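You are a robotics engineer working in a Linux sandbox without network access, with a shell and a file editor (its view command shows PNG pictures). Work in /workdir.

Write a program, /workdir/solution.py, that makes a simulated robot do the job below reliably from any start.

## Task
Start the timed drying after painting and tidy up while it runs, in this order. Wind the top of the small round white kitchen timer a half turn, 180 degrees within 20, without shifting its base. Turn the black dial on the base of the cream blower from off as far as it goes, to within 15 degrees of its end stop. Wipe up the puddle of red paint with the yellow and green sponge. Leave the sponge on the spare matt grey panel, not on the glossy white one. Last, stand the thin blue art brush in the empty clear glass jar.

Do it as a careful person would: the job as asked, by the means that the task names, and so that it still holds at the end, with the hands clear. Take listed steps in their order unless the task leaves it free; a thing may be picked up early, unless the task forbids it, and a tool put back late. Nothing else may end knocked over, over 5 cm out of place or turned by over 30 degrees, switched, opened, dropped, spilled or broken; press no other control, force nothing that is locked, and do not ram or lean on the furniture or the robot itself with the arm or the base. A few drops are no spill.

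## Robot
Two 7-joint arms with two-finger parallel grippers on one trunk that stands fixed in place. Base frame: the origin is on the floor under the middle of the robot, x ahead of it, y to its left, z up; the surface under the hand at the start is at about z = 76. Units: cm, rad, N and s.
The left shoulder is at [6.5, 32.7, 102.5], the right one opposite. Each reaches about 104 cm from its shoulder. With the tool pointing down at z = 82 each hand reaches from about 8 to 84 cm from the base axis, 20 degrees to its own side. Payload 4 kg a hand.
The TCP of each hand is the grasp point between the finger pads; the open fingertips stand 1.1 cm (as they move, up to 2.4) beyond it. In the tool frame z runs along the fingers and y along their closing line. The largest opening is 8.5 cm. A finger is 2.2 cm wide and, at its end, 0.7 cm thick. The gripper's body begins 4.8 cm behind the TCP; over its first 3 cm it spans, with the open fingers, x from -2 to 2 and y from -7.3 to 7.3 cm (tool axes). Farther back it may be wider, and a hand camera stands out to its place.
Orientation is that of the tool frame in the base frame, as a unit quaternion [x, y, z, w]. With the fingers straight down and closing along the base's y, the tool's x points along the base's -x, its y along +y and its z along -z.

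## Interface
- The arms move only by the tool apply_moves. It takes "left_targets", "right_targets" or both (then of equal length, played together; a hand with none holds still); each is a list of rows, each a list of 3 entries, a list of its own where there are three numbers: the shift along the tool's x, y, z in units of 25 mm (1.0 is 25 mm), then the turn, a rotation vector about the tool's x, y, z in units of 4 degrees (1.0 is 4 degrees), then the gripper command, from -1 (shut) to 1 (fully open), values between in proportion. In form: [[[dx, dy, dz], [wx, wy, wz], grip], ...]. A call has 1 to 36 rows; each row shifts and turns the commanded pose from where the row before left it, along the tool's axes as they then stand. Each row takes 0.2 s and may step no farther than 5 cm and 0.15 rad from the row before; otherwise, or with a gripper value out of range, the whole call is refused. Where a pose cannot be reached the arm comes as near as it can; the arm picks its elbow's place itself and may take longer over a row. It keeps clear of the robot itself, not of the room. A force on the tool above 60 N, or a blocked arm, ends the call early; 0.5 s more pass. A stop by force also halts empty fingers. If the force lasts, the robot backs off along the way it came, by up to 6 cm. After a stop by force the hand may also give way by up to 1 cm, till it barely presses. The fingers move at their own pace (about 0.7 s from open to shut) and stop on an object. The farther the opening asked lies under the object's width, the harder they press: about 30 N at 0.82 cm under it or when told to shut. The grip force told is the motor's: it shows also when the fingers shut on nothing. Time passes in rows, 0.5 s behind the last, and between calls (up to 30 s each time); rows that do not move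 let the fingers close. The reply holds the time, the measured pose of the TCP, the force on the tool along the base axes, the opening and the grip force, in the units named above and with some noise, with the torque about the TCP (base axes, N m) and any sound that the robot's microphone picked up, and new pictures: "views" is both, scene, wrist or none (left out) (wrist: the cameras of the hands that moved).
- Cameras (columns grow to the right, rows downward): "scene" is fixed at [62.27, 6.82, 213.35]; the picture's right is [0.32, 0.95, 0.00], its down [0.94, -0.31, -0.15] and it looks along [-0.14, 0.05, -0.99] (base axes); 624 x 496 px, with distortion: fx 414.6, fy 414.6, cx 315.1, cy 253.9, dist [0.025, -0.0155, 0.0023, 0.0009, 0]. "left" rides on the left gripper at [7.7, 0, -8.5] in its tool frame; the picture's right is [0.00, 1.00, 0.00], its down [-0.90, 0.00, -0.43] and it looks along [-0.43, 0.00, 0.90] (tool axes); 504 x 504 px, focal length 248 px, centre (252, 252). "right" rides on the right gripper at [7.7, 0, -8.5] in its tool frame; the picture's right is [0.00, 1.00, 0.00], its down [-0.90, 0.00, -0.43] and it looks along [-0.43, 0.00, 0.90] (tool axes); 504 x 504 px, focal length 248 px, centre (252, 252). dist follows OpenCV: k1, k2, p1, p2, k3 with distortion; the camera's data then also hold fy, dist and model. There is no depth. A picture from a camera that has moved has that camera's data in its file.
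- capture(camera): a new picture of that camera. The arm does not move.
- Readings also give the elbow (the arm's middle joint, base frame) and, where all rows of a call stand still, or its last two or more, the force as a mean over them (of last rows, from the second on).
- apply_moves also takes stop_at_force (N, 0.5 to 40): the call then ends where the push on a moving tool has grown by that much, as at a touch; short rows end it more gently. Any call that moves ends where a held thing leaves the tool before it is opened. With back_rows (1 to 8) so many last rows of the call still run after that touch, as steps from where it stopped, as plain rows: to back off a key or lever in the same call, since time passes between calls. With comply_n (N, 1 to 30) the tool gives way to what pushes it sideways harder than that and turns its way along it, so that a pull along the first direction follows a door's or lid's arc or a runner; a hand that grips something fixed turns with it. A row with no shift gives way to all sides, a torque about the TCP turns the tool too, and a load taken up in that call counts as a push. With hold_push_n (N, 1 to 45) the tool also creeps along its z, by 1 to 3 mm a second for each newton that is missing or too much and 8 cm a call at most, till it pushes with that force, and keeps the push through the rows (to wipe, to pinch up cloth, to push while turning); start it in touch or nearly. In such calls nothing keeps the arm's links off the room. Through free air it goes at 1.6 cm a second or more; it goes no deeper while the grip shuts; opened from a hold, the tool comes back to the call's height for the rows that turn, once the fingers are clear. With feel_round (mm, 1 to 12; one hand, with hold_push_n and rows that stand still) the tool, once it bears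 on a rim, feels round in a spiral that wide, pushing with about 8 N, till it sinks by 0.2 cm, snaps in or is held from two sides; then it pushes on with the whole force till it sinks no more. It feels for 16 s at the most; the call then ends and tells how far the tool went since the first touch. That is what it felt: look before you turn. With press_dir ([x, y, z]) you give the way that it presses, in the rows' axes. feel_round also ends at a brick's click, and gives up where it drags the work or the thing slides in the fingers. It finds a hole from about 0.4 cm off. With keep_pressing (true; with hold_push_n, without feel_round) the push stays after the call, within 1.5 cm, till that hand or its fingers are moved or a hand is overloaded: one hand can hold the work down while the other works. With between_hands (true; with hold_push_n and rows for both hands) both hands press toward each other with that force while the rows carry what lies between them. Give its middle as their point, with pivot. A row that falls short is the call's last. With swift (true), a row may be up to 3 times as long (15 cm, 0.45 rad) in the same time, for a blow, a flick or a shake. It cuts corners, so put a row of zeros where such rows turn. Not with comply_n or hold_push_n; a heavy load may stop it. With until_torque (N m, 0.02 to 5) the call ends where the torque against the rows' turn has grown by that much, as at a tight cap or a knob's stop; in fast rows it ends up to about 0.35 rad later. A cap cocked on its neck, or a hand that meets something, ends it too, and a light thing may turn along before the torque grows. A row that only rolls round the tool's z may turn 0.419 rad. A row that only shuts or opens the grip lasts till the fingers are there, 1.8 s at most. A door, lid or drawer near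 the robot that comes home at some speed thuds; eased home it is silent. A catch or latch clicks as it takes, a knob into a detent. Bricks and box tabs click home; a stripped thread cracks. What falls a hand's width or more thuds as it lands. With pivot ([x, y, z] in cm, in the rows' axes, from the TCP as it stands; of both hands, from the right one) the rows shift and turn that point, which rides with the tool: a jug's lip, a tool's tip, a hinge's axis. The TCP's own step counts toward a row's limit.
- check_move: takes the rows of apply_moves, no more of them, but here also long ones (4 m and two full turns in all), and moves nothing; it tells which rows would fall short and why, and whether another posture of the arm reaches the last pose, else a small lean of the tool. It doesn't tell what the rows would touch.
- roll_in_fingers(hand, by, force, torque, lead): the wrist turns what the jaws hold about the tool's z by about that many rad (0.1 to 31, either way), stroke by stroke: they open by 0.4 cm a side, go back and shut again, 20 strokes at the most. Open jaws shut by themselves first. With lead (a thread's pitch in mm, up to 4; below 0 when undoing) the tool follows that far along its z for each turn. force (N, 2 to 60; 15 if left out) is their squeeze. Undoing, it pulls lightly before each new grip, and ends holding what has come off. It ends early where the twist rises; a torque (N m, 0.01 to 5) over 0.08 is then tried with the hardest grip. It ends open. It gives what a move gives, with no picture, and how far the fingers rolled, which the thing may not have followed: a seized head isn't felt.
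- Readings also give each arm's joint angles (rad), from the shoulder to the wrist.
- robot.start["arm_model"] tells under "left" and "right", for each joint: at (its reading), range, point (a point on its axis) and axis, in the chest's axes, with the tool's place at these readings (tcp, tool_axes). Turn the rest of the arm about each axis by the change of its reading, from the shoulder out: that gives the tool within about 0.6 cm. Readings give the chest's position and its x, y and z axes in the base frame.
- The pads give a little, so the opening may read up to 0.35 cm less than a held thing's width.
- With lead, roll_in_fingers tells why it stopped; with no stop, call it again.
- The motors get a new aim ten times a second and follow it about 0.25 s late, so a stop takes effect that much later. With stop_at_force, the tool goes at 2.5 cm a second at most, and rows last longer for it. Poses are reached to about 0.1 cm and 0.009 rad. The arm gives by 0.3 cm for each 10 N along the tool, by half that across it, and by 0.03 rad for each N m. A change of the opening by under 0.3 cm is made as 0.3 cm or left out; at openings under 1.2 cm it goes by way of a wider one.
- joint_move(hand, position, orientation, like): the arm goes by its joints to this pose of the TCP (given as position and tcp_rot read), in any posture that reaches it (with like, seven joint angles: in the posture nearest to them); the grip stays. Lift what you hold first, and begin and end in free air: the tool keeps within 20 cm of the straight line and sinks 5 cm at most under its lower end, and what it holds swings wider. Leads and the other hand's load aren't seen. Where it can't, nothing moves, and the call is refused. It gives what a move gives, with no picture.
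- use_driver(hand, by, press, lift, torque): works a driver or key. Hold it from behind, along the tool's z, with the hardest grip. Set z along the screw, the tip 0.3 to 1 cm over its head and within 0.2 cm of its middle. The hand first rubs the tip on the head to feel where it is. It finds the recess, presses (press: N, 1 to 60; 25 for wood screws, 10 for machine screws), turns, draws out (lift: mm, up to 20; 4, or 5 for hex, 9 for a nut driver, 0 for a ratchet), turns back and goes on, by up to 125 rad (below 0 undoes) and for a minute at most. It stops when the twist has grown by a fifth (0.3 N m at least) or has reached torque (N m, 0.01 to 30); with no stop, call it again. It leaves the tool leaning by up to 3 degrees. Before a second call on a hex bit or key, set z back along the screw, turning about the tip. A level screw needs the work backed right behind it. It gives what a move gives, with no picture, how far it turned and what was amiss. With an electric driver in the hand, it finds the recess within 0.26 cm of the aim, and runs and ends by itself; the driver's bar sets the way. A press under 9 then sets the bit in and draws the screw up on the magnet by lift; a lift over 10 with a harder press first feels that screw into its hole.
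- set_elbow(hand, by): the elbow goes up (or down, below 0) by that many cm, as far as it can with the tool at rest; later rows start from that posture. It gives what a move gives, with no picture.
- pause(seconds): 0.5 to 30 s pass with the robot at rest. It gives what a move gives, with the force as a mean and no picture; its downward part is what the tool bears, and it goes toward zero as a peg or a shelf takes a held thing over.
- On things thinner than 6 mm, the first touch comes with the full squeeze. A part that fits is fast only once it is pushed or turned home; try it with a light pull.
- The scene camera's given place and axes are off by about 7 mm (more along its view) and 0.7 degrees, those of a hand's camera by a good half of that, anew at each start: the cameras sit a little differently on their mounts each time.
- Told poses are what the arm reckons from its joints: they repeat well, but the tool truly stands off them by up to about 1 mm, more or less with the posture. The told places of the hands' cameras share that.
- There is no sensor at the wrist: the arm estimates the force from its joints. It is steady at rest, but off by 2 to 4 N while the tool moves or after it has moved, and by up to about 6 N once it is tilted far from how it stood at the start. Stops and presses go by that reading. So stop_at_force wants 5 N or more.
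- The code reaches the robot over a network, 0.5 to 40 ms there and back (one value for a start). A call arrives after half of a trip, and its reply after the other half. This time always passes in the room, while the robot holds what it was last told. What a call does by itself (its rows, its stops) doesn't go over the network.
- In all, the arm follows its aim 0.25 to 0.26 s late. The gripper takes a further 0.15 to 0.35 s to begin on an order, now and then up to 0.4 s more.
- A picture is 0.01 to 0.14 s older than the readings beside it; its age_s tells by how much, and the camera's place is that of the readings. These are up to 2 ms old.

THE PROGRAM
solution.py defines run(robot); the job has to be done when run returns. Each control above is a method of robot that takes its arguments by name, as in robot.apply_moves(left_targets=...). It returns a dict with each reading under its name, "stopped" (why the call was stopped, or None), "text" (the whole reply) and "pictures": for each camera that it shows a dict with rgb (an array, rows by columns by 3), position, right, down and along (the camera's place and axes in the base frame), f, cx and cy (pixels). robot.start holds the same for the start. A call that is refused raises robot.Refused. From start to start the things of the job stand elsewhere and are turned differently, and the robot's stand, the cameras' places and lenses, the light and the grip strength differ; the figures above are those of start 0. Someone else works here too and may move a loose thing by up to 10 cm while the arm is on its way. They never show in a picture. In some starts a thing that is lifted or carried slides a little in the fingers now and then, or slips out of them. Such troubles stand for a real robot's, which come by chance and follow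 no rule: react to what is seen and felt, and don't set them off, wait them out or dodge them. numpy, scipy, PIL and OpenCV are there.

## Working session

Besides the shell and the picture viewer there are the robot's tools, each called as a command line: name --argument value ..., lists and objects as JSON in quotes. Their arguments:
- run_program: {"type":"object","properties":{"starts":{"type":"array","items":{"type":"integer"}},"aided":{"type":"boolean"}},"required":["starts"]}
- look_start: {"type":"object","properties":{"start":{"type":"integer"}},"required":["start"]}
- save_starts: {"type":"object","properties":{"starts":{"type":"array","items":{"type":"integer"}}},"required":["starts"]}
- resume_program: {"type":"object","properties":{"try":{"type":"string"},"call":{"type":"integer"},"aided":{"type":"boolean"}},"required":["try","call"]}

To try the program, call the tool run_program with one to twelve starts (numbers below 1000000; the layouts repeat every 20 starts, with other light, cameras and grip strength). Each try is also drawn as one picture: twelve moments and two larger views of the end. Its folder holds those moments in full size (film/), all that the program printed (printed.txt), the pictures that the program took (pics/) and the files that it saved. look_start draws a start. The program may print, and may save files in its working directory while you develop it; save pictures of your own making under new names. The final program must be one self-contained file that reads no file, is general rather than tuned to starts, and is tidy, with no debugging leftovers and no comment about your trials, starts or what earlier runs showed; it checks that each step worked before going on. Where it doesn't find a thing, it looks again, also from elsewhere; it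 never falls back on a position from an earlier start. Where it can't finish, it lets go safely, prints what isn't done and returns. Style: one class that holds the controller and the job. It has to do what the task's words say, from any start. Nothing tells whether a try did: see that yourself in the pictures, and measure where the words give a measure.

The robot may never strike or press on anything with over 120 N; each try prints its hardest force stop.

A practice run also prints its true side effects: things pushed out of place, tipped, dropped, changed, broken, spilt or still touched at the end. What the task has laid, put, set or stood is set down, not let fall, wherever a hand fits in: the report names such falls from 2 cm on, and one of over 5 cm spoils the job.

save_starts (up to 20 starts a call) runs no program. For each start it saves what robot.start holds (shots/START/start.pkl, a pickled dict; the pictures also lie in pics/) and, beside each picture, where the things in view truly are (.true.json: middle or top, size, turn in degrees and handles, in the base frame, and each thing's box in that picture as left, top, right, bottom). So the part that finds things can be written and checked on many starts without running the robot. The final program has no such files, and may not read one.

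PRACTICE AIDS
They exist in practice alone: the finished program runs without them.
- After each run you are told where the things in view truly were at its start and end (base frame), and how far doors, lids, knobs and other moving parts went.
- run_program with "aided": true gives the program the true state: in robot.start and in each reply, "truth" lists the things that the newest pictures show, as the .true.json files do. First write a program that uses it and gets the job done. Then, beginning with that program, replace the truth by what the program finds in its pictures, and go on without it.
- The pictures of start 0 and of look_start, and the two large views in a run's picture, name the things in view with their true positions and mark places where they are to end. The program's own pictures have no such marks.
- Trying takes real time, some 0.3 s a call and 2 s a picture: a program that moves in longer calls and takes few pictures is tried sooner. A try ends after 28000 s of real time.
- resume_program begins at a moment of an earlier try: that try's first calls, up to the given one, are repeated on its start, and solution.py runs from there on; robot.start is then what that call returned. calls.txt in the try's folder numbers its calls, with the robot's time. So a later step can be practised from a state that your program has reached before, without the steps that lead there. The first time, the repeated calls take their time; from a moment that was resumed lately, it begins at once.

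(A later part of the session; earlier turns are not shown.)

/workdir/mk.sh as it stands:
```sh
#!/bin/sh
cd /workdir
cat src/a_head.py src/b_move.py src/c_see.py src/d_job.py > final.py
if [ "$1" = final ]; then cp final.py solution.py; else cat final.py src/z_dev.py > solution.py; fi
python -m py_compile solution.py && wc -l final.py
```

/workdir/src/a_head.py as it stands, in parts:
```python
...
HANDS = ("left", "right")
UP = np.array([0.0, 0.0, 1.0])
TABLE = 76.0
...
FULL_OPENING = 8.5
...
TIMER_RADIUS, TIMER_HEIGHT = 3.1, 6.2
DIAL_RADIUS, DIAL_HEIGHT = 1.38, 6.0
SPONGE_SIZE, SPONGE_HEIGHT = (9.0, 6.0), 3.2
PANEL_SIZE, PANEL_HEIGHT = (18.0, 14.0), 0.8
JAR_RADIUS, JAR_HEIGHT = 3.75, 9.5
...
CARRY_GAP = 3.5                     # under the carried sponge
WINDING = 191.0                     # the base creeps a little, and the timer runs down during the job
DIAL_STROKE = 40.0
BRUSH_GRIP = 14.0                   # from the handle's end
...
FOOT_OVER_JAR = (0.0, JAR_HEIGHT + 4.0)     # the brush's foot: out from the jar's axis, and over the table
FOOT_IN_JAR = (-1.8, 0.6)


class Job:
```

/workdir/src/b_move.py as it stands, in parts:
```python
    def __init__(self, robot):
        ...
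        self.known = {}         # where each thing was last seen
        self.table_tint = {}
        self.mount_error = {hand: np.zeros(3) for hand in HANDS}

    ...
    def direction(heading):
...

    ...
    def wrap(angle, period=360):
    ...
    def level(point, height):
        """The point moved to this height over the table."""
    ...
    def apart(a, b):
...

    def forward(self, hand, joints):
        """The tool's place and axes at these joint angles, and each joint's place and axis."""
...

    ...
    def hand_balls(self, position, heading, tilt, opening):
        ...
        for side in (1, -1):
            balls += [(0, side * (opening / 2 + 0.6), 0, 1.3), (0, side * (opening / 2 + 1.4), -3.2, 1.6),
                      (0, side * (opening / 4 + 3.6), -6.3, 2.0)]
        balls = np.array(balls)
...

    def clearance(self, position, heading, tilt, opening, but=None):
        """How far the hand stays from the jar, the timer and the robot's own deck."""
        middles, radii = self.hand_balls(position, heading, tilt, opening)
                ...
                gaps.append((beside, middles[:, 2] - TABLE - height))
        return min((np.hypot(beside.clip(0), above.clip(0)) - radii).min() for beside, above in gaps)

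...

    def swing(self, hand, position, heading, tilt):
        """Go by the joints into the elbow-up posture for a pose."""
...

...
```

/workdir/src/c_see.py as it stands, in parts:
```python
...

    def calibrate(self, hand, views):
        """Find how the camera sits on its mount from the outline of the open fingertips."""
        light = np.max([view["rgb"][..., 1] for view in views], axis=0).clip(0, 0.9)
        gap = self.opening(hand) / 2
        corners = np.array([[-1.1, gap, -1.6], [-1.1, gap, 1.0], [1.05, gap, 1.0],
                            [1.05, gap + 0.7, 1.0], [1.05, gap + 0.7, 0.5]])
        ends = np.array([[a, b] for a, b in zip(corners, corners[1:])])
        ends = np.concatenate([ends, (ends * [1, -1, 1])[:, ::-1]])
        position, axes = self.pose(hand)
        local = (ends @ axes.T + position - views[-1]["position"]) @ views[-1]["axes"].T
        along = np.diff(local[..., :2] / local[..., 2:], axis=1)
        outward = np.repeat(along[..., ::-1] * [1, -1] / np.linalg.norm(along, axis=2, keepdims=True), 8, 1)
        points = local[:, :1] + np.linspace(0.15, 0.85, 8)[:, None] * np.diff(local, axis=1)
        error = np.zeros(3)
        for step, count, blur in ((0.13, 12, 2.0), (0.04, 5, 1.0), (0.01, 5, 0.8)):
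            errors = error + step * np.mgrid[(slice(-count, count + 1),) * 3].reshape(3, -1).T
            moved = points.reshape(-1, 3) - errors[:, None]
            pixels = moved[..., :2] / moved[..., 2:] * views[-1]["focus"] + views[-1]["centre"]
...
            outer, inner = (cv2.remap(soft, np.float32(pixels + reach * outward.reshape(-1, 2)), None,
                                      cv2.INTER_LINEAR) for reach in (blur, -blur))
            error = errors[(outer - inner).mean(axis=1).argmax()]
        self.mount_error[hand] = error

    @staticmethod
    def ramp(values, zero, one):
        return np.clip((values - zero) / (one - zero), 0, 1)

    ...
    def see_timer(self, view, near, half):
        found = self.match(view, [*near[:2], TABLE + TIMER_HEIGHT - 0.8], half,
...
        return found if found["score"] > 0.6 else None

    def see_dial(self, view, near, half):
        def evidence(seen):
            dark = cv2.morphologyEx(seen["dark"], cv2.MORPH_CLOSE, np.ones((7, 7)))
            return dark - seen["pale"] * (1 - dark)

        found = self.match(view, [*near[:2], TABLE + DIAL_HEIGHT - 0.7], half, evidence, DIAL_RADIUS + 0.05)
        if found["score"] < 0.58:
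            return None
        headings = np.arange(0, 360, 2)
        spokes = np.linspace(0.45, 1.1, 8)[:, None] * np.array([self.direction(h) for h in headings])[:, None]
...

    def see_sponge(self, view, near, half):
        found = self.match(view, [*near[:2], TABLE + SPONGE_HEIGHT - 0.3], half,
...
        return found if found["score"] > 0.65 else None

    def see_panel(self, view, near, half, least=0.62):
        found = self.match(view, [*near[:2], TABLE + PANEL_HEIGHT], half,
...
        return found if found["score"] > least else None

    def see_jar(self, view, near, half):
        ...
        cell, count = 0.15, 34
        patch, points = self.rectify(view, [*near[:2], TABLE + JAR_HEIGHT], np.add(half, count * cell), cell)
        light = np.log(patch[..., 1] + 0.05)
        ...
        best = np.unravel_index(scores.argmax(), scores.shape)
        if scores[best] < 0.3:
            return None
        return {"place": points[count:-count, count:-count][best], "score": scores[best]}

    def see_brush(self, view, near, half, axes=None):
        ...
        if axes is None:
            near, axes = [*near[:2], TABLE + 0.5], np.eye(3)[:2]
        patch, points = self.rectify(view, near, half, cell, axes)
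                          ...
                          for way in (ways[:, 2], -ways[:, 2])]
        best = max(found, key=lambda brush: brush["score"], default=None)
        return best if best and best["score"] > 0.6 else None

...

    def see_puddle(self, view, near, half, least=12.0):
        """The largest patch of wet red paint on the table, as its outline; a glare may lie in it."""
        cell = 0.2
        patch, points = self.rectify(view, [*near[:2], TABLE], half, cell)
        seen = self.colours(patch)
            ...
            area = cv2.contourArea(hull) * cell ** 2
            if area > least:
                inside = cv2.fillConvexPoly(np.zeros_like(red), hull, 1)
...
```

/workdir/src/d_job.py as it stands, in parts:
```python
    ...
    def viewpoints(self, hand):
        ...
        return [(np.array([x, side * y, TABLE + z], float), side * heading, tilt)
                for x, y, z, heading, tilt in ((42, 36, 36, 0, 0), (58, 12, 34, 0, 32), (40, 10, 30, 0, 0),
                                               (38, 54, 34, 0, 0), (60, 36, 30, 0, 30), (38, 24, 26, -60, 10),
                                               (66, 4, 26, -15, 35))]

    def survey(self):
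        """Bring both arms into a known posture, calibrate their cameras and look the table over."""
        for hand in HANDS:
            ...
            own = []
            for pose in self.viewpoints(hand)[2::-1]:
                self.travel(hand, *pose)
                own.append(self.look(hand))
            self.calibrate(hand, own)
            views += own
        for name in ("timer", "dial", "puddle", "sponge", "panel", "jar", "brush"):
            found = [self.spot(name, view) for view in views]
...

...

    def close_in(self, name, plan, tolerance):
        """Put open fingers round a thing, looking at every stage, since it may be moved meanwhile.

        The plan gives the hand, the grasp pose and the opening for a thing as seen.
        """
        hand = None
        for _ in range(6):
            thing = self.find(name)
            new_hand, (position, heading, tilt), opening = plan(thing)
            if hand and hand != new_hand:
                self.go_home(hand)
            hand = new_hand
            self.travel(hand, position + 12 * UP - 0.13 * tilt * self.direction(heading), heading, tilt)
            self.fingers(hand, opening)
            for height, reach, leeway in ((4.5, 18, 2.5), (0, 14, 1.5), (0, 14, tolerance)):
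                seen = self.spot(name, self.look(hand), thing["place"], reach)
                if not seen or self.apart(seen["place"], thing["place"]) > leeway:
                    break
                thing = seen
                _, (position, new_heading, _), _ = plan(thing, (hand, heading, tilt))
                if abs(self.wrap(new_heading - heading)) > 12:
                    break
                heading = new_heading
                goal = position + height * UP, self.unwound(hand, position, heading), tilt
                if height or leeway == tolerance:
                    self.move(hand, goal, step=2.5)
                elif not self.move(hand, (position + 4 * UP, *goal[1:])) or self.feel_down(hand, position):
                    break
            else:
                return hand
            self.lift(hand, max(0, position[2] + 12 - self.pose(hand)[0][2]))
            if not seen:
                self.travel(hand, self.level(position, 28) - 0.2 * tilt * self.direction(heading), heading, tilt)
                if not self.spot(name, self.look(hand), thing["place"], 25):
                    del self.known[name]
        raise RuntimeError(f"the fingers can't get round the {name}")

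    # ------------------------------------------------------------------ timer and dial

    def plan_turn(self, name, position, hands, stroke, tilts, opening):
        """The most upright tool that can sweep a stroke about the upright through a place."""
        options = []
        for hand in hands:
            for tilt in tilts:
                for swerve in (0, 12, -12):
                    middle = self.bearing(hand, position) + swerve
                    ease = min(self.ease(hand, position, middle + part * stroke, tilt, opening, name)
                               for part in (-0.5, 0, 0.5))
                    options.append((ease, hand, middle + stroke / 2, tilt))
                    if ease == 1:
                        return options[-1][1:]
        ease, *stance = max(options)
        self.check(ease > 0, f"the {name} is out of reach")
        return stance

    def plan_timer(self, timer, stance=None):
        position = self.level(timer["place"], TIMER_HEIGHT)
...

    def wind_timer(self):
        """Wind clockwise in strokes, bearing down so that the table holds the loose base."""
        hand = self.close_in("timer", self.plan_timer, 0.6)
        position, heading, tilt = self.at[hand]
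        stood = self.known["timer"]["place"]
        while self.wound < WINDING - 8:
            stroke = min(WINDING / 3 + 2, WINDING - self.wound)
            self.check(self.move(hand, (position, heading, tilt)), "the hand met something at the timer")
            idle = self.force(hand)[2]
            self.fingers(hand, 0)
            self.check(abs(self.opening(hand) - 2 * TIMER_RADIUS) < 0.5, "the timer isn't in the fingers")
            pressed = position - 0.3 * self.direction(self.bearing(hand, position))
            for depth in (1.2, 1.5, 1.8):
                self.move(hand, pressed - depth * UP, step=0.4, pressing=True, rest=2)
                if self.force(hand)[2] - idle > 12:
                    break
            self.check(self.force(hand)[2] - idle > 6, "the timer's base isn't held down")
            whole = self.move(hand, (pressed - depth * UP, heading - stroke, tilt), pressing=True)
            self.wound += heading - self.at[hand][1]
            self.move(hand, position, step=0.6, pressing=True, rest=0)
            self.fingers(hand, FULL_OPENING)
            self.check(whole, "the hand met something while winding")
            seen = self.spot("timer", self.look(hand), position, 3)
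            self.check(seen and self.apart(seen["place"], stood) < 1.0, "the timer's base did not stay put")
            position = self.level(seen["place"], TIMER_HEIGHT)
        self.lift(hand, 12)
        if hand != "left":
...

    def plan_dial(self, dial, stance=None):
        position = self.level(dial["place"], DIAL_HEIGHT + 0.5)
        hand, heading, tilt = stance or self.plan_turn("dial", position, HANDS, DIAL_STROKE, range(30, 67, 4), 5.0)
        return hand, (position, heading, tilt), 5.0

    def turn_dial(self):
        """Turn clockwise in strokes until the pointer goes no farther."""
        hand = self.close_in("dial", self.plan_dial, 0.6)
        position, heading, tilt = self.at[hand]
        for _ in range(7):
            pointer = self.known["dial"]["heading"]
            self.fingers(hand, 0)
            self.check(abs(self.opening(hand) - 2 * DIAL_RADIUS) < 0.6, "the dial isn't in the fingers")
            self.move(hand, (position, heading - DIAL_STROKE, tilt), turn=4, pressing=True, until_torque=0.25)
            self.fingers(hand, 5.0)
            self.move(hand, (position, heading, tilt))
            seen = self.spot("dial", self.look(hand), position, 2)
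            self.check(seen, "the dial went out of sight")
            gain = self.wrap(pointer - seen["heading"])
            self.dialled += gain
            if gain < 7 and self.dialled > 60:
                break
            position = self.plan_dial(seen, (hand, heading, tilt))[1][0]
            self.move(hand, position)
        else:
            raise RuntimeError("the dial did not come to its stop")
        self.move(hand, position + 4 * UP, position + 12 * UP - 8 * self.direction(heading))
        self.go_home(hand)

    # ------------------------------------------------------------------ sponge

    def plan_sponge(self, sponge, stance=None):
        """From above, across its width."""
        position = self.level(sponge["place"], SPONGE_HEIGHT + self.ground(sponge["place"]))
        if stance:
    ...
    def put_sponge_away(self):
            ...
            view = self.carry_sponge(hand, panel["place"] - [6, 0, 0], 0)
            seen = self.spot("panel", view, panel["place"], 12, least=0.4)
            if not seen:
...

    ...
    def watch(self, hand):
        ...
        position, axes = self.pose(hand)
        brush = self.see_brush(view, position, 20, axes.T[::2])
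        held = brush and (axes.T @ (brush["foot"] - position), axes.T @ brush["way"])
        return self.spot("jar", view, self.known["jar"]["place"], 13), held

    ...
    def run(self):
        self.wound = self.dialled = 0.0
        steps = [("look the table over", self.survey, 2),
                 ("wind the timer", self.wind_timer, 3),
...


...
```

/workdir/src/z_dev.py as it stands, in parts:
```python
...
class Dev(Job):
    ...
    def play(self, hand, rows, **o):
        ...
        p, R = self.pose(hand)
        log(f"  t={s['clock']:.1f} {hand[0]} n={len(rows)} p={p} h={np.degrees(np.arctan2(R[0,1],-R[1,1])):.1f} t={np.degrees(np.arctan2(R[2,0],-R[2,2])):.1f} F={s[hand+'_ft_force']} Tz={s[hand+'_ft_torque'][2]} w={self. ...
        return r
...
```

View /workdir/tmp/v.png

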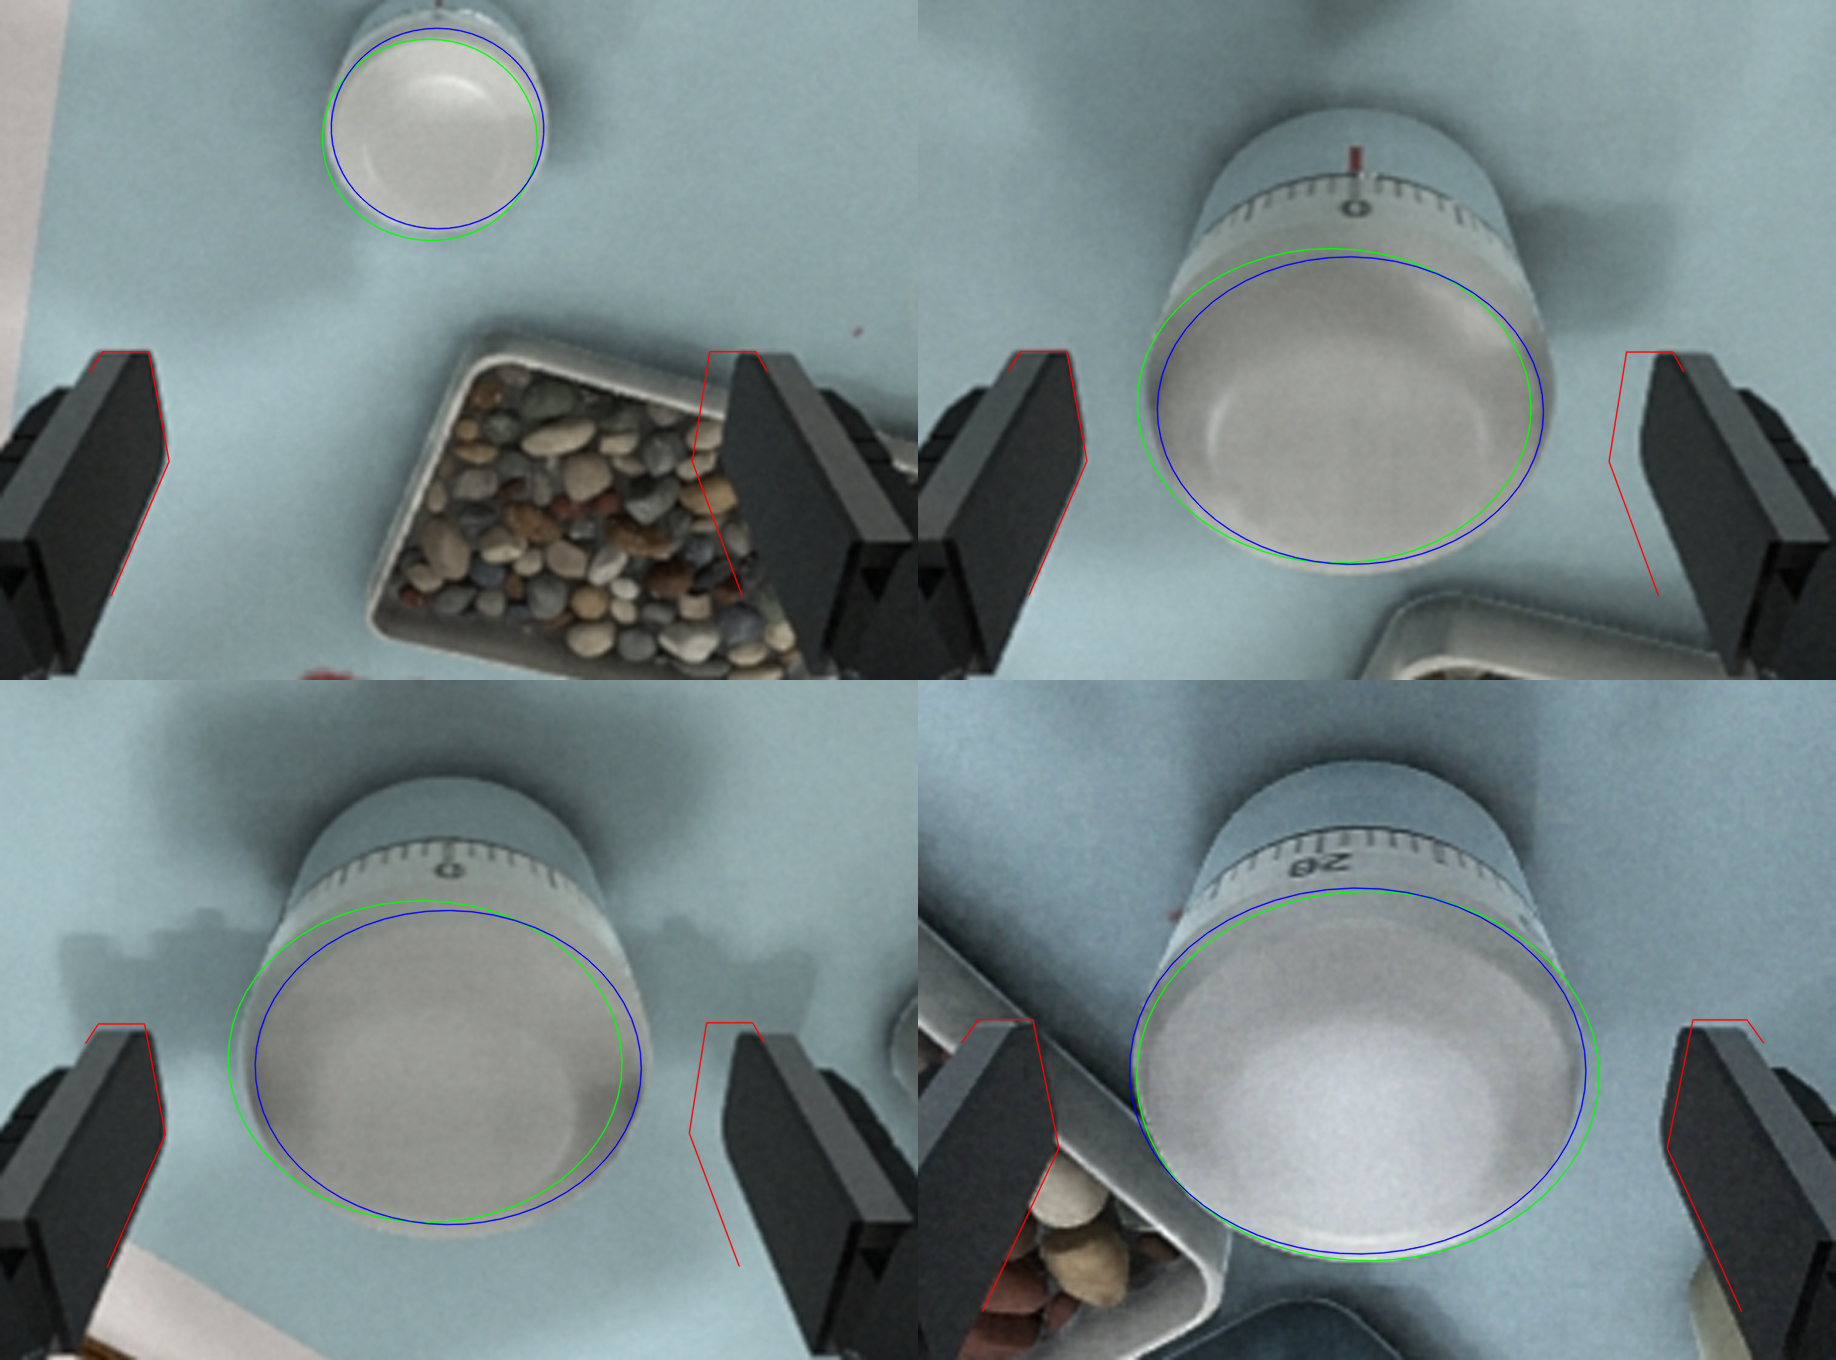

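```bash
cd /workdir; cat > tmp/ed.py <<'E'
def ed(f,*pairs):
    s=open('/workdir/src/'+f).read()
    for a,b in zip(pairs[::2],pairs[1::2]):
        assert s.count(a)==1,(f,s.count(a),a)
        s=s.replace(a,b)
    open('/workdir/src/'+f,'w').write(s)
def fn(f,name,new):
    "replace a whole method"
    import re
    s=open('/workdir/src/'+f).read()
    m=re.search(r'(    @staticmethod\n)?    def %s\(.*?\n(?=\n(    (def |@static|# ---)|\ndef )|\n\Z)'%name,s,re.S); assert m,name
    s=s[:m.start()]+new.strip('\n')+'\n'+s[m.end():] if new else s[:m.start()]+s[m.end()+1:]
    open('/workdir/src/'+f,'w').write(s)
E
cat > tmp/e.py <<'E'
from ed import *
fn('c_see.py','calibrate','''
    def calibrate(self, hand, views):
        """Find how the camera sits on its mount from the outline of the open fingertips."""
        light = np.log(np.max([view["rgb"][..., 1] for view in views], axis=0).clip(0.1, 0.9))
        gap = self.opening(hand) / 2
        corners = np.array([[-1.1, gap, -1.6], [-1.1, gap, 1.0], [1.05, gap, 1.0],
                            [1.05, gap + 0.7, 1.0], [1.05, gap + 0.7, 0.5]])
        edges = np.stack([corners[:-1], corners[1:]], axis=1)
        turn, shift = self.mounts[hand]
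        edges = np.concatenate([edges, edges[:, ::-1] * [1, -1, 1]]) @ turn.T + shift
        along = np.diff(edges[..., :2] / edges[..., 2:], axis=1)
        outward = along[..., ::-1] * [1, -1] / np.linalg.norm(along, axis=2, keepdims=True)
        outward = np.repeat(outward, 8, axis=1).reshape(-1, 2)
        points = (edges[:, :1] + np.linspace(0.15, 0.85, 8)[:, None] * np.diff(edges, axis=1)).reshape(-1, 3)
        error = np.zeros(3)
        for step, count, blur in ((0.12, 13, 2.0), (0.04, 5, 1.0), (0.01, 5, 0.8)):
            errors = error + step * np.mgrid[(slice(-count, count + 1),) * 3].reshape(3, -1).T
            moved = points - errors[:, None]
            pixels = moved[..., :2] / moved[..., 2:] * views[0]["focus"] + views[0]["centre"]
            soft = cv2.GaussianBlur(light, (0, 0), blur)
            outer, inner = (cv2.remap(soft, np.float32(pixels + reach * outward), None, cv2.INTER_LINEAR)
                            for reach in (blur, -blur))
            contrast = (outer - inner).reshape(len(errors), 2, -1).mean(axis=2).clip(0).prod(axis=1)
            error = errors[contrast.argmax()]
        self.check(contrast.max() > 0.2 ** 2, f"the {hand} camera doesn't show its fingers")
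        self.mount_error[hand] = error
''')
ed('b_move.py','''        self.table_tint = {}
''','''        self.blower_head = None
        self.wound = self.dialled = 0.0
        self.table_tint = {}
        self.mounts = {hand: self.read_mount(hand) for hand in HANDS}
''','''    def forward(self''','''    def read_mount(self, hand):
        """The tool's axes and place in its camera's axes, as told."""
        picture, (position, axes) = self.state["pictures"][hand], self.pose(hand)
        camera = np.array([picture["right"], picture["down"], picture["along"]])
        return camera @ axes, camera @ (position - picture["position"])

    def forward(self''',
'''[(0, side * (opening / 2 + 0.6), 0, 1.3), (0, side * (opening / 2 + 1.4), -3.2, 1.6),
                      (0, side * (opening / 4 + 3.6), -6.3, 2.0)]''','''[(0, side * (opening / 2 + 0.3), 1.1, 1.2), (0, side * (opening / 2 + 0.6), -0.8, 1.3),
                      (0, side * (opening / 2 + 1.4), -3.2, 1.6), (0, side * (opening / 4 + 3.6), -6.3, 2.0)]''',
'''the jar, the timer and the robot's own deck''','''the jar, the timer, the blower's head and the robot's own deck''',
'''        return min((np.hypot(beside''','''        if self.blower_head:
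            face, axis = self.blower_head
            depth = (middles - face) @ axis
            gaps.append((np.linalg.norm(middles - face - depth[:, None] * axis, axis=1) - HEAD_RADIUS, -depth))
        return min((np.hypot(beside''')
ed('a_head.py','''SPONGE_SIZE, SP''','''DIAL_OFF = 50.0                     # the pointer at off, from the blower's front-to-back line
HEAD_FACE = (2.1, 4.4, 11.7)        # of the blower's head: behind the dial, left of it, over the table
HEAD_RADIUS, HEAD_PITCH = 6.5, 11.5
SPONGE_SIZE, SP''','WINDING = 191.0','WINDING = 193.0','DIAL_STROKE = 40.0','DIAL_STROKE, DIAL_OPENING = 36.0, 4.4',
'''(-1.8, 0.6)
''','''(-1.8, 0.6)

# The score that a thing needs when it is sought all over the table.
SURE = {"timer": 0.72, "dial": 0.68, "puddle": 25.0, "sponge": 0.75, "panel": 0.64, "jar": 0.38, "brush": 0.7}
''')
ed('c_see.py','''        found = self.match(view, [*near[:2], TABLE + TIMER_HEIGHT - 0.8], half,
                           lambda seen: 2 * seen["pale"] - 1, TIMER_RADIUS - 0.1)
        return found if found["score"] > 0.6 else None''','''        return self.match(view, self.level(near, TIMER_HEIGHT - 0.8), half,
                          lambda seen: 2 * seen["pale"] - 1, TIMER_RADIUS - 0.1)''',
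'''[*near[:2], TABLE + DIAL_HEIGHT - 0.7]''','self.level(near, DIAL_HEIGHT - 0.7)','''        if found["score"] < 0.58:
            return None
''','','''        found = self.match(view, [*near[:2], TABLE + SPONGE_HEIGHT - 0.3], half,
                           lambda seen: 2 * seen["green"] - 1, SPONGE_SIZE, range(0, 180, 12))
        return found if found["score"] > 0.65 else None''','''        return self.match(view, self.level(near, SPONGE_HEIGHT - 0.3), half,
                          lambda seen: 2 * seen["green"] - 1, SPONGE_SIZE, range(0, 180, 12))''',
'''half, least=0.62):
        found = self.match(view, [*near[:2], TABLE + PANEL_HEIGHT], half,
                           lambda seen: seen["grey"] - seen["table"], PANEL_SIZE, range(0, 180, 12))
        return found if found["score"] > least else None''','''half):
        return self.match(view, self.level(near, PANEL_HEIGHT), half,
                          lambda seen: seen["grey"] - seen["table"], PANEL_SIZE, range(0, 180, 12))''',
'[*near[:2], TABLE + JAR_HEIGHT]','self.level(near, JAR_HEIGHT)','''        if scores[best] < 0.3:
            return None
''','','[*near[:2], TABLE + 0.5]','self.level(near, 0.5)','''        best = max(found, key=lambda brush: brush["score"], default=None)
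        return best if best and best["score"] > 0.6 else None''','''        return max(found, key=lambda brush: brush["score"], default=None)''',
'half, least=12.0):','half):','[*near[:2], TABLE], half, cell','self.level(near, 0), half, cell','if area > least:','if area > 4:',
'''    def see_dial(self, view, near, half):
''','''    def see_dial(self, view, near, half):
        """A dark disc on the pale base; its heading is that of the white pointer."""
''')
fn('d_job.py','spot','''
    def spot(self, name, view, near=None, half=None, doubt=0.2):
        """Seek a thing in a view, round a place or all over the table, and remember where it is."""
        if near is None:
            near, half, doubt = (58, 0), (40, 80), 0
        found = getattr(self, "see_" + name)(view, near, half)
        if not found or found["score"] < SURE[name] * (1 - doubt):
            return None
        self.known[name] = found
        return found
''')
ed('d_job.py','''((42, 36, 36, 0, 0), (58, 12, 34, 0, 32), (40, 10, 30, 0, 0),
                                               (38, 54, 34, 0, 0), (60, 36, 30, 0, 30), (38, 24, 26, -60, 10),
                                               (66, 4, 26, -15, 35))]''','''((42, 36, 36, 0, 0), (64, 22, 30, -10, 50), (58, 12, 34, 0, 32),
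                                               (40, 10, 30, 0, 0), (38, 54, 34, 0, 0), (38, 24, 26, -60, 10),
                                               (66, 4, 26, -15, 35))]''',
'''            for pose in self.viewpoints(hand)[2::-1]:''','''            for pose in self.viewpoints(hand)[3::-1]:''',
'''for name in ("timer", "dial", "puddle", "sponge", "panel", "jar", "brush"):''','for name in SURE:',
'''        self.wound = self.dialled = 0.0
''','',
'''brush = self.see_brush(view, position, 20, axes.T[::2])
        held = brush and (axes.T @ (brush["foot"] - position), axes.T @ brush["way"])
''','''brush, held = self.see_brush(view, position, 20, axes.T[::2]), None
        if brush and brush["score"] > 0.8 * SURE["brush"]:
            held = axes.T @ (brush["foot"] - position), axes.T @ brush["way"]
''')
s=open('/workdir/src/d_job.py').read().replace('least=0.4','doubt=0.4'); open('/workdir/src/d_job.py','w').write(s)
fn('d_job.py','close_in','''
    def close_in(self, name, plan, tolerance):
        """Put open fingers round a thing, looking at every stage, since it may be moved meanwhile.

        The plan gives the hand, the grasp pose and the opening for a thing as seen.
        """
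        hand = None
        for _ in range(5):
            thing = self.find(name)
            new_hand, (position, heading, tilt), opening = plan(thing)
            if hand and hand != new_hand:
                self.go_home(hand)
            hand, back = new_hand, -self.tool_axes(heading, tilt)[:, 2]
            self.travel(hand, position + 13 * back, heading, tilt)
            self.fingers(hand, opening)
            for distance, leeway in ((4.5, 2.5), (0, 1.5), (0, tolerance)):
                seen = self.spot(name, self.look(hand), thing["place"], 15)
                if not seen or self.apart(seen["place"], thing["place"]) > leeway:
                    break
                _, (position, new_heading, _), _ = plan(seen, (hand, heading, tilt))
                if abs(new_heading - heading) > 12:
                    break
                thing, heading = seen, self.unwound(hand, position, new_heading)
                if distance or leeway == tolerance:
                    arrived = self.move(hand, (position + distance * back, heading, tilt), step=2.5)
                else:
                    arrived = (self.move(hand, (position + 4.5 * back, heading, tilt), rest=0)
                               and not self.feel_down(hand, position))
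                if not arrived:
                    break
            else:
                return hand
            self.move(hand, position + 13 * back, step=2.5)
            if not seen:
                self.lift(hand, 14)
                if not self.spot(name, self.look(hand), thing["place"], 25):
                    del self.known[name]
        raise RuntimeError(f"the fingers can't get round the {name}")
''')
fn('d_job.py','plan_turn','''
    def plan_turn(self, name, position, hands, stroke, tilts, opening):
        """The hand, first heading and tilt that best sweep a stroke about the upright through a place."""
        options = []
        for hand in hands:
            for tilt in tilts:
                for swerve in (0, 10, -10, 20, -20):
                    middle = self.bearing(hand, position) + swerve
                    ease = min(self.ease(hand, position, middle + part * stroke, tilt, opening, name)
                               for part in (-0.5, 0, 0.5))
                    options.append((ease, hand, middle + stroke / 2, tilt))
                    if ease == 1:
                        return options[-1][1:]
        ease, *stance = max(options)
        self.check(ease > 0, f"the {name} is out of reach")
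        return stance
''')
fn('d_job.py','wind_timer','''
    def wind_timer(self):
        """Wind clockwise in strokes, bearing down so that the table holds the loose base."""
        hand = self.close_in("timer", self.plan_timer, 0.6)
        position, heading, tilt = self.at[hand]
        pressed = position - 0.2 * self.direction(self.bearing(hand, position))
        while self.wound < WINDING - 6:
            stroke = min(WINDING / 3 + 1, WINDING - self.wound)
            self.check(self.move(hand, (position, heading, tilt)), "the hand met something at the timer")
            idle = self.force(hand)[2]
            self.fingers(hand, 0)
            self.check(abs(self.opening(hand) - 2 * TIMER_RADIUS) < 0.5, "the timer isn't in the fingers")
            for depth in (1.3, 1.6, 1.9):
                self.move(hand, pressed - depth * UP, step=0.5, pressing=True)
                if self.force(hand)[2] - idle > 11:
                    break
            self.check(self.force(hand)[2] - idle > 6, "the timer's base isn't held down")
            whole = self.move(hand, (pressed - depth * UP, heading - stroke, tilt), pressing=True)
            self.wound += heading - self.at[hand][1]
            self.move(hand, position, step=0.7, pressing=True, rest=0)
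            self.fingers(hand, FULL_OPENING)
            self.check(whole, "the hand met something while winding")
        self.move(hand, position + 4 * UP, position + 13 * UP)
        seen = self.spot("timer", self.look(hand), position, 5)
        self.check(seen and self.apart(seen["place"], position) < 1.5, "the timer's base did not stay put")
''')
fn('d_job.py','plan_dial','''
    def plan_dial(self, dial, stance=None):
        """From the front and low, for the blower's head hangs close over the dial."""
        position = self.level(dial["place"], DIAL_HEIGHT + 0.4)
        if not stance:
            back = dial["heading"] + self.dialled - DIAL_OFF
            behind, left, height = HEAD_FACE
            face = self.level(position + behind * self.direction(back) + left * self.direction(back + 90), height)
            self.blower_head = face, self.tool_axes(back, HEAD_PITCH)[:, 0]
            stance = self.plan_turn("dial", position, HANDS, DIAL_STROKE, range(48, 70, 4), DIAL_OPENING)
        return stance[0], (position, *stance[1:]), DIAL_OPENING
''')
fn('d_job.py','turn_dial','''
    def turn_dial(self):
        """Turn clockwise in strokes until the pointer goes no farther."""
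        timer_hand = max(HANDS, key=lambda each: self.at[each][0][0])
        if timer_hand != self.plan_dial(self.find("dial"))[0]:
            self.go_home(timer_hand)
        hand = self.close_in("dial", self.plan_dial, 0.6)
        position, heading, tilt = self.at[hand]
        gain = DIAL_STROKE
        try:
            for _ in range(7):
                pointer = self.known["dial"]["heading"]
                self.fingers(hand, 0)
                self.check(abs(self.opening(hand) - 2 * DIAL_RADIUS) < 0.6, "the dial isn't in the fingers")
                self.move(hand, (position, heading - DIAL_STROKE, tilt), turn=4, pressing=True, until_torque=0.25)
                self.fingers(hand, DIAL_OPENING)
                self.move(hand, (position, heading, tilt))
                seen = self.spot("dial", self.look(hand), position, 2)
                self.check(seen, "the dial went out of sight")
                gain = self.wrap(pointer - seen["heading"])
                self.dialled += gain
                if gain < 7 and self.dialled > 60:
                    break
        finally:
            self.fingers(hand, DIAL_OPENING)
            self.move(hand, position - 13 * self.pose(hand)[1][:, 2], step=3)
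        self.check(gain < 7 and self.dialled > 60, "the dial did not come to its stop")
        self.go_home(hand)
''')
ed('z_dev.py','''        log(f"  t=''','''        if len(rows) > 0: log(f"  t=''','''    def swing(''','''    def calibrate(self, hand, views):
        super().calibrate(hand, views); log('  CAL', hand, self.mount_error[hand])
    def swing(''')
E
python tmp/e.py && ./mk.sh && cat > tmp/t3.py <<'E'
from t2 import *
for x,y in((91.8,5.9),(91.8,.9),(91.8,10.9),(96.8,.9),(96.8,-4)):
    t=time.time(); h,(p,hd,tl),o=j.plan_dial({'place':np.array([x,y,81]),'heading':10}); print(x,y,h,'%.0f'%hd,tl,[(round(j.posture(h,p,hd-k,tl)[1],2),round(j.clearance(p,hd-k,tl,o),1)) for k in(0,18,36)],'%.1f'%(time.time()-t))
j.plan_dial({'place':np.array([91.8,5.9,81]),'heading':10}); p=np.array([91.8,5.9,82.4])
for tl in(44,50,56,62,68): print(tl,' '.join('%d:%.1f'%(hd,j.clearance(p,hd,tl,4.4)) for hd in range(-70,31,10)))
for r in('008_start1','008_start2'):
  for h,ns in(('right',(1,2,3)),('left',(4,5,6))):
    j.table_tint={}; j.state[h+'_gripper_width']=8.52; j.calibrate(h,[j.make_view(h,pickle.load(open(f'runs/{r}/v{n:02d}.pkl','rb'))['pic']) for n in ns]); print(r,h,j.mount_error[h])
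E
python tmp/t3.py | sed 's/np.float64//g'
```

```text
1001 final.py
91.8 5.9 left -10 56 [(0.97, (1.1)), (0.94, (1.3)), (0.7, (0.9))] 0.7
91.8 0.9 left -3 56 [(0.79, (0.8)), (0.89, (1.3)), (0.76, (1.2))] 0.6
91.8 10.9 left -7 56 [(1.03, (1.0)), (0.99, (1.3)), (0.8, (1.0))] 0.7
96.8 0.9 left -2 56 [(0.33, (0.8)), (0.53, (1.3)), (0.31, (1.2))] 0.9
96.8 -4 left -4 64 [(0.34, (0.7)), (0.54, (1.4)), (0.3, (1.0))] 0.9
44 -70:-0.9 -60:-0.9 -50:-0.8 -40:-0.8 -30:-0.8 -20:-0.8 -10:-0.8 0:-0.8 10:-0.8 20:-0.8 30:-0.8
50 -70:-0.2 -60:-0.1 -50:0.1 -40:0.2 -30:0.2 -20:0.3 -10:0.3 0:0.2 10:0.2 20:0.1 30:-0.0
56 -70:0.0 -60:0.4 -50:0.7 -40:1.1 -30:1.3 -20:1.3 -10:1.1 0:0.7 10:0.4 20:0.1 30:-0.1
62 -70:-0.0 -60:0.3 -50:0.7 -40:1.1 -30:1.5 -20:1.3 -10:1.0 0:0.6 10:0.3 20:0.0 30:-0.2
68 -70:-0.1 -60:0.2 -50:0.6 -40:1.0 -30:1.4 -20:1.2 -10:0.9 0:0.5 10:0.2 20:-0.1 30:-0.3
008_start1 right [0.38 0.17 0.76]
008_start1 left [ 0.24 -0.12 -1.47]
008_start2 right [0.03 0.19 0.33]
008_start2 left [ 0.11 -0.04 -0.3 ]
```

```bash
cd /workdir; cat > tmp/t5.py <<'E'
from t2 import *
ims=[]
for fs in([f'008_start1/v0{n}' for n in(4,5,6)],['006_start1/homeL','006_start1/far']):
    h='left'; j.table_tint={}; j.state[h+'_gripper_width']=8.52
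    V=[j.make_view(h,pickle.load(open(f'runs/{f}.pkl','rb'))['pic']) for f in fs]; j.calibrate(h,V); print(j.mount_error[h])
    m=np.max([v['rgb'][...,1] for v in V],0); im=cv2.cvtColor(cv2.resize(np.uint8(m[270:420,90:410].clip(0,1)*255),None,fx=4,fy=4),cv2.COLOR_GRAY2BGR)
    for s in(1,-1):
        q=np.array([[-1.1,4.26,-1.6],[-1.1,4.26,1.],[1.05,4.26,1.],[1.05,4.96,1.],[1.05,4.96,0.5]])*[1,s,1]@j.mounts[h][0].T+j.mounts[h][1]-j.mount_error[h]
        cv2.polylines(im,[np.int32((q[:,:2]/q[:,2:]*248.2+252-[90,270])*4)],False,(0,0,255))
    ims.append(im)
cv2.imwrite('tmp/v.png',np.vstack(ims))
E
python tmp/t5.py
```

```text
[ 0.24 -0.12 -1.47]
[ 0.   -0.08 -0.79]
```

View /workdir/tmp/v.png

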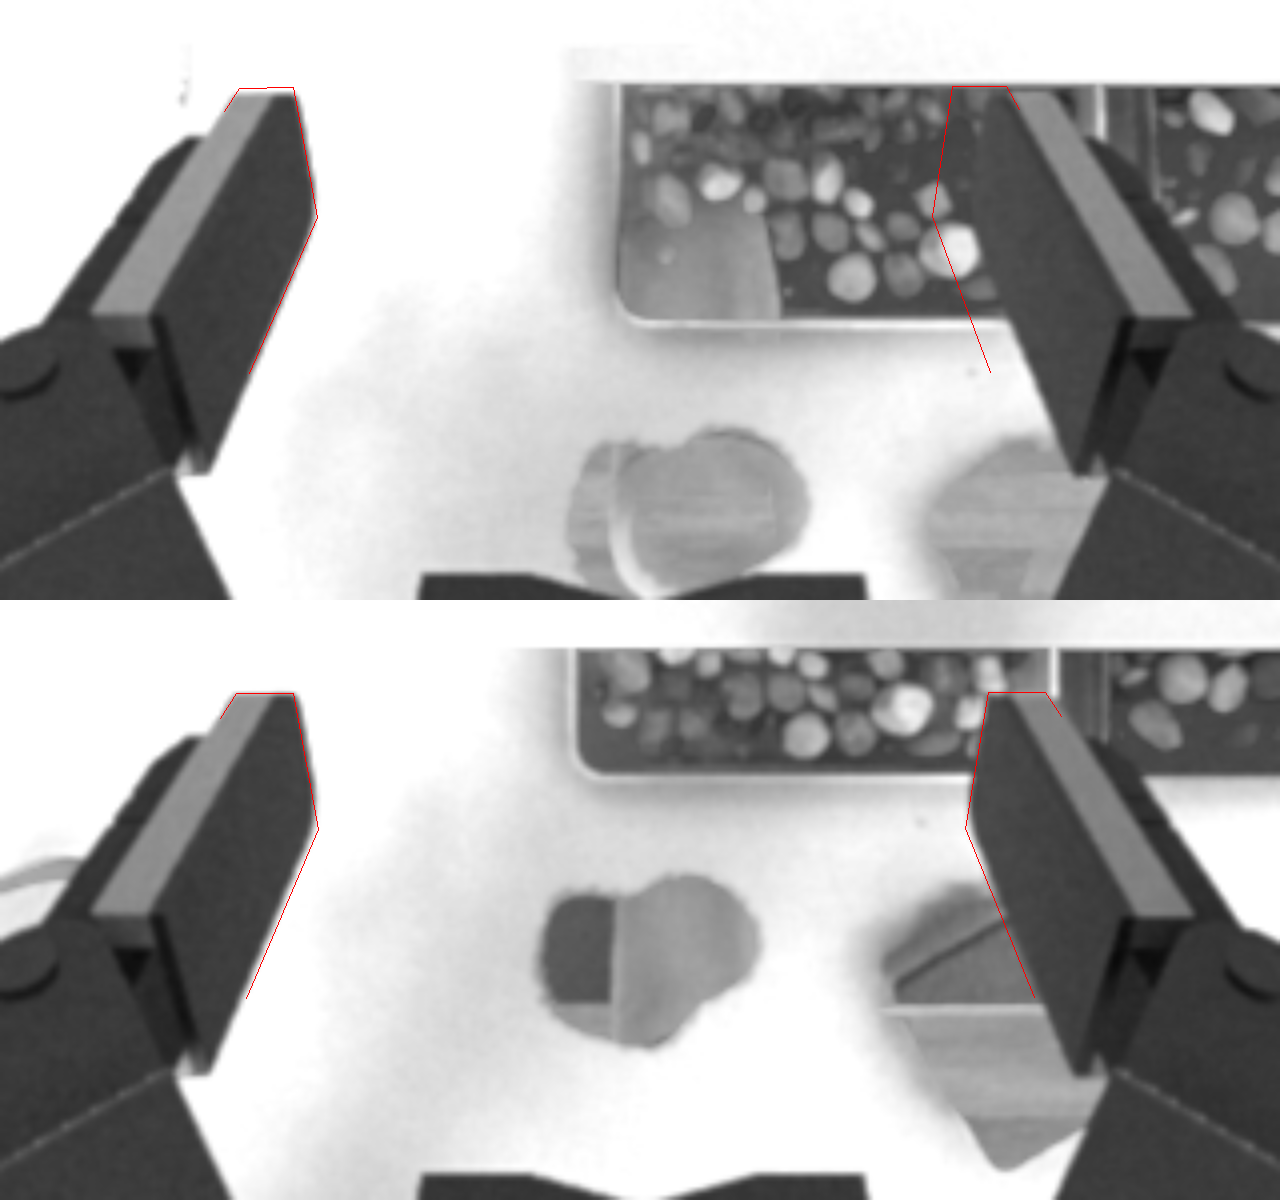

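```bash
cd /workdir; cat > tmp/e.py <<'E'
from ed import *
ed('c_see.py','''        self.check(contrast.max() > 0.2 ** 2, f"the {hand} camera doesn't show its fingers")
        self.mount_error[hand] = error
''','''        self.mount_error[hand] = error
        return np.sqrt(contrast.max())
''','''from the outline of the open fingertips."""''','''from the outline of the open fingertips.

        Returns how clearly both fingers stood out.
        """''')
ed('d_job.py','''            self.calibrate(hand, own)
''','''            spare = self.viewpoints(hand)[4:]
            while self.calibrate(hand, own) < 0.5 and spare:
                self.travel(hand, *spare.pop())
                own.append(self.look(hand))
                self.go_home(hand)
''')
ed('z_dev.py','''super().calibrate(hand, views); log('  CAL', hand, self.mount_error[hand])''','''r = super().calibrate(hand, views); log('  CAL', hand, self.mount_error[hand], r); return r''')
E
python tmp/e.py && ./mk.sh
```

```text
1008 final.py
```

run_program --starts '[1]' --aided true

```text
start 1: the program ran to its end; ended at 479 s after 258 calls; force stops 0; side effects: none; picture: runs/009_start1/film.png
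truly, at the start (base frame, cm): dial middle [72.1, 17.5, 80.8], turned to 0.0 degrees (shut 0.0, open 355.0); blower dial middle [91.8, 10.9, 81.3], turned to -0.0 degrees (shut 0.0, open 100.0); sponge middle [36.5, -5.8, 77.6]; bare panel top [32.2, -34.1, 76.8], turned -138.0 degrees; art brush middle [30.8, 50.6, 76.5], turned -91.0 degrees; rinsing jar middle [40.5, 36.3, 80.7], turned 165.0 degrees; large long pebble middle [49.5, -5.8, 76.8], turned -49.0 degrees; large long pebble middle [49.2, -3.1, 76.8], turned 97.0 degrees; round pebble middle [50.6, -4.9, 76.7], turned -37.0 degrees; large angular pebble middle [50.8, -1.7, 77.0], turned 99.0 degrees; small veined angular pebble middle [49.8, -11.4, 76.8], turned 37.0 degrees; angular pebble middle [52.3, -5.7, 76.8], turned 97.0 degrees; large veined round pebble middle [52.3, -3.6, 76.9], turned 54.0 degrees; large speckled angular pebble middle [50.0, -13.4, 77.0], turned 53.0 degrees; speckled round pebble middle [49.7, 0.4, 76.8], turned -159.0 degrees; small angular pebble middle [51.2, -11.5, 76.7], turned -151.0 degrees
truly, at the end (base frame, cm): dial middle [72.2, 17.7, 80.8], turned to 152.0 degrees (shut 0.0, open 355.0); blower dial middle [91.6, 11.2, 81.3], turned to 74.4 degrees (shut 0.0, open 100.0); sponge middle [31.6, -33.5, 78.4]; bare panel top [32.2, -34.1, 76.8], turned -138.0 degrees; art brush middle [31.0, 50.0, 76.5], turned -93.0 degrees; rinsing jar middle [40.0, 38.5, 80.7], turned 162.0 degrees; round pebble middle [49.4, -29.8, 76.7], turned 66.0 degrees; small long pebble middle [50.7, -30.6, 76.6], turned -165.0 degrees; round pebble middle [49.4, -28.0, 76.7], turned -12.0 degrees; veined angular pebble middle [50.9, -29.0, 76.9], turned 114.0 degrees; bare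 panel middle [32.2, -34.1, 76.4], turned -136.0 degrees; round pebble middle [52.3, -30.0, 76.8], turned 47.0 degrees; angular pebble middle [50.8, -26.8, 76.9], turned -129.0 degrees; small veined chipped pebble middle [49.3, -26.3, 76.6], turned 115.0 degrees; angular pebble middle [52.2, -28.6, 76.8], turned -104.0 degrees; small veined long pebble middle [53.3, -30.8, 76.5], turned 159.0 degrees
truly, parts that move: dial turns from 0 (shut) to 355 (open) degrees: 0 at the start, 0 to 187.6 on the way, 152 at the end; blower dial turns from 0 (shut) to 100 (open) degrees: -0 at the start, -0 to 74.4 on the way, 74.4 at the end; blower fan turns from 0 (shut) to 360 (open) degrees: -0 at the start, -0 to 169907 on the way, 169907 at the end
stand_brush: the brush doesn't go into the jar
stand_brush: it found no way there; nothing moved
stand_brush: it found no way there; nothing moved
stand_brush: it found no way there; nothing moved
Not done: stand the brush in the jar
```

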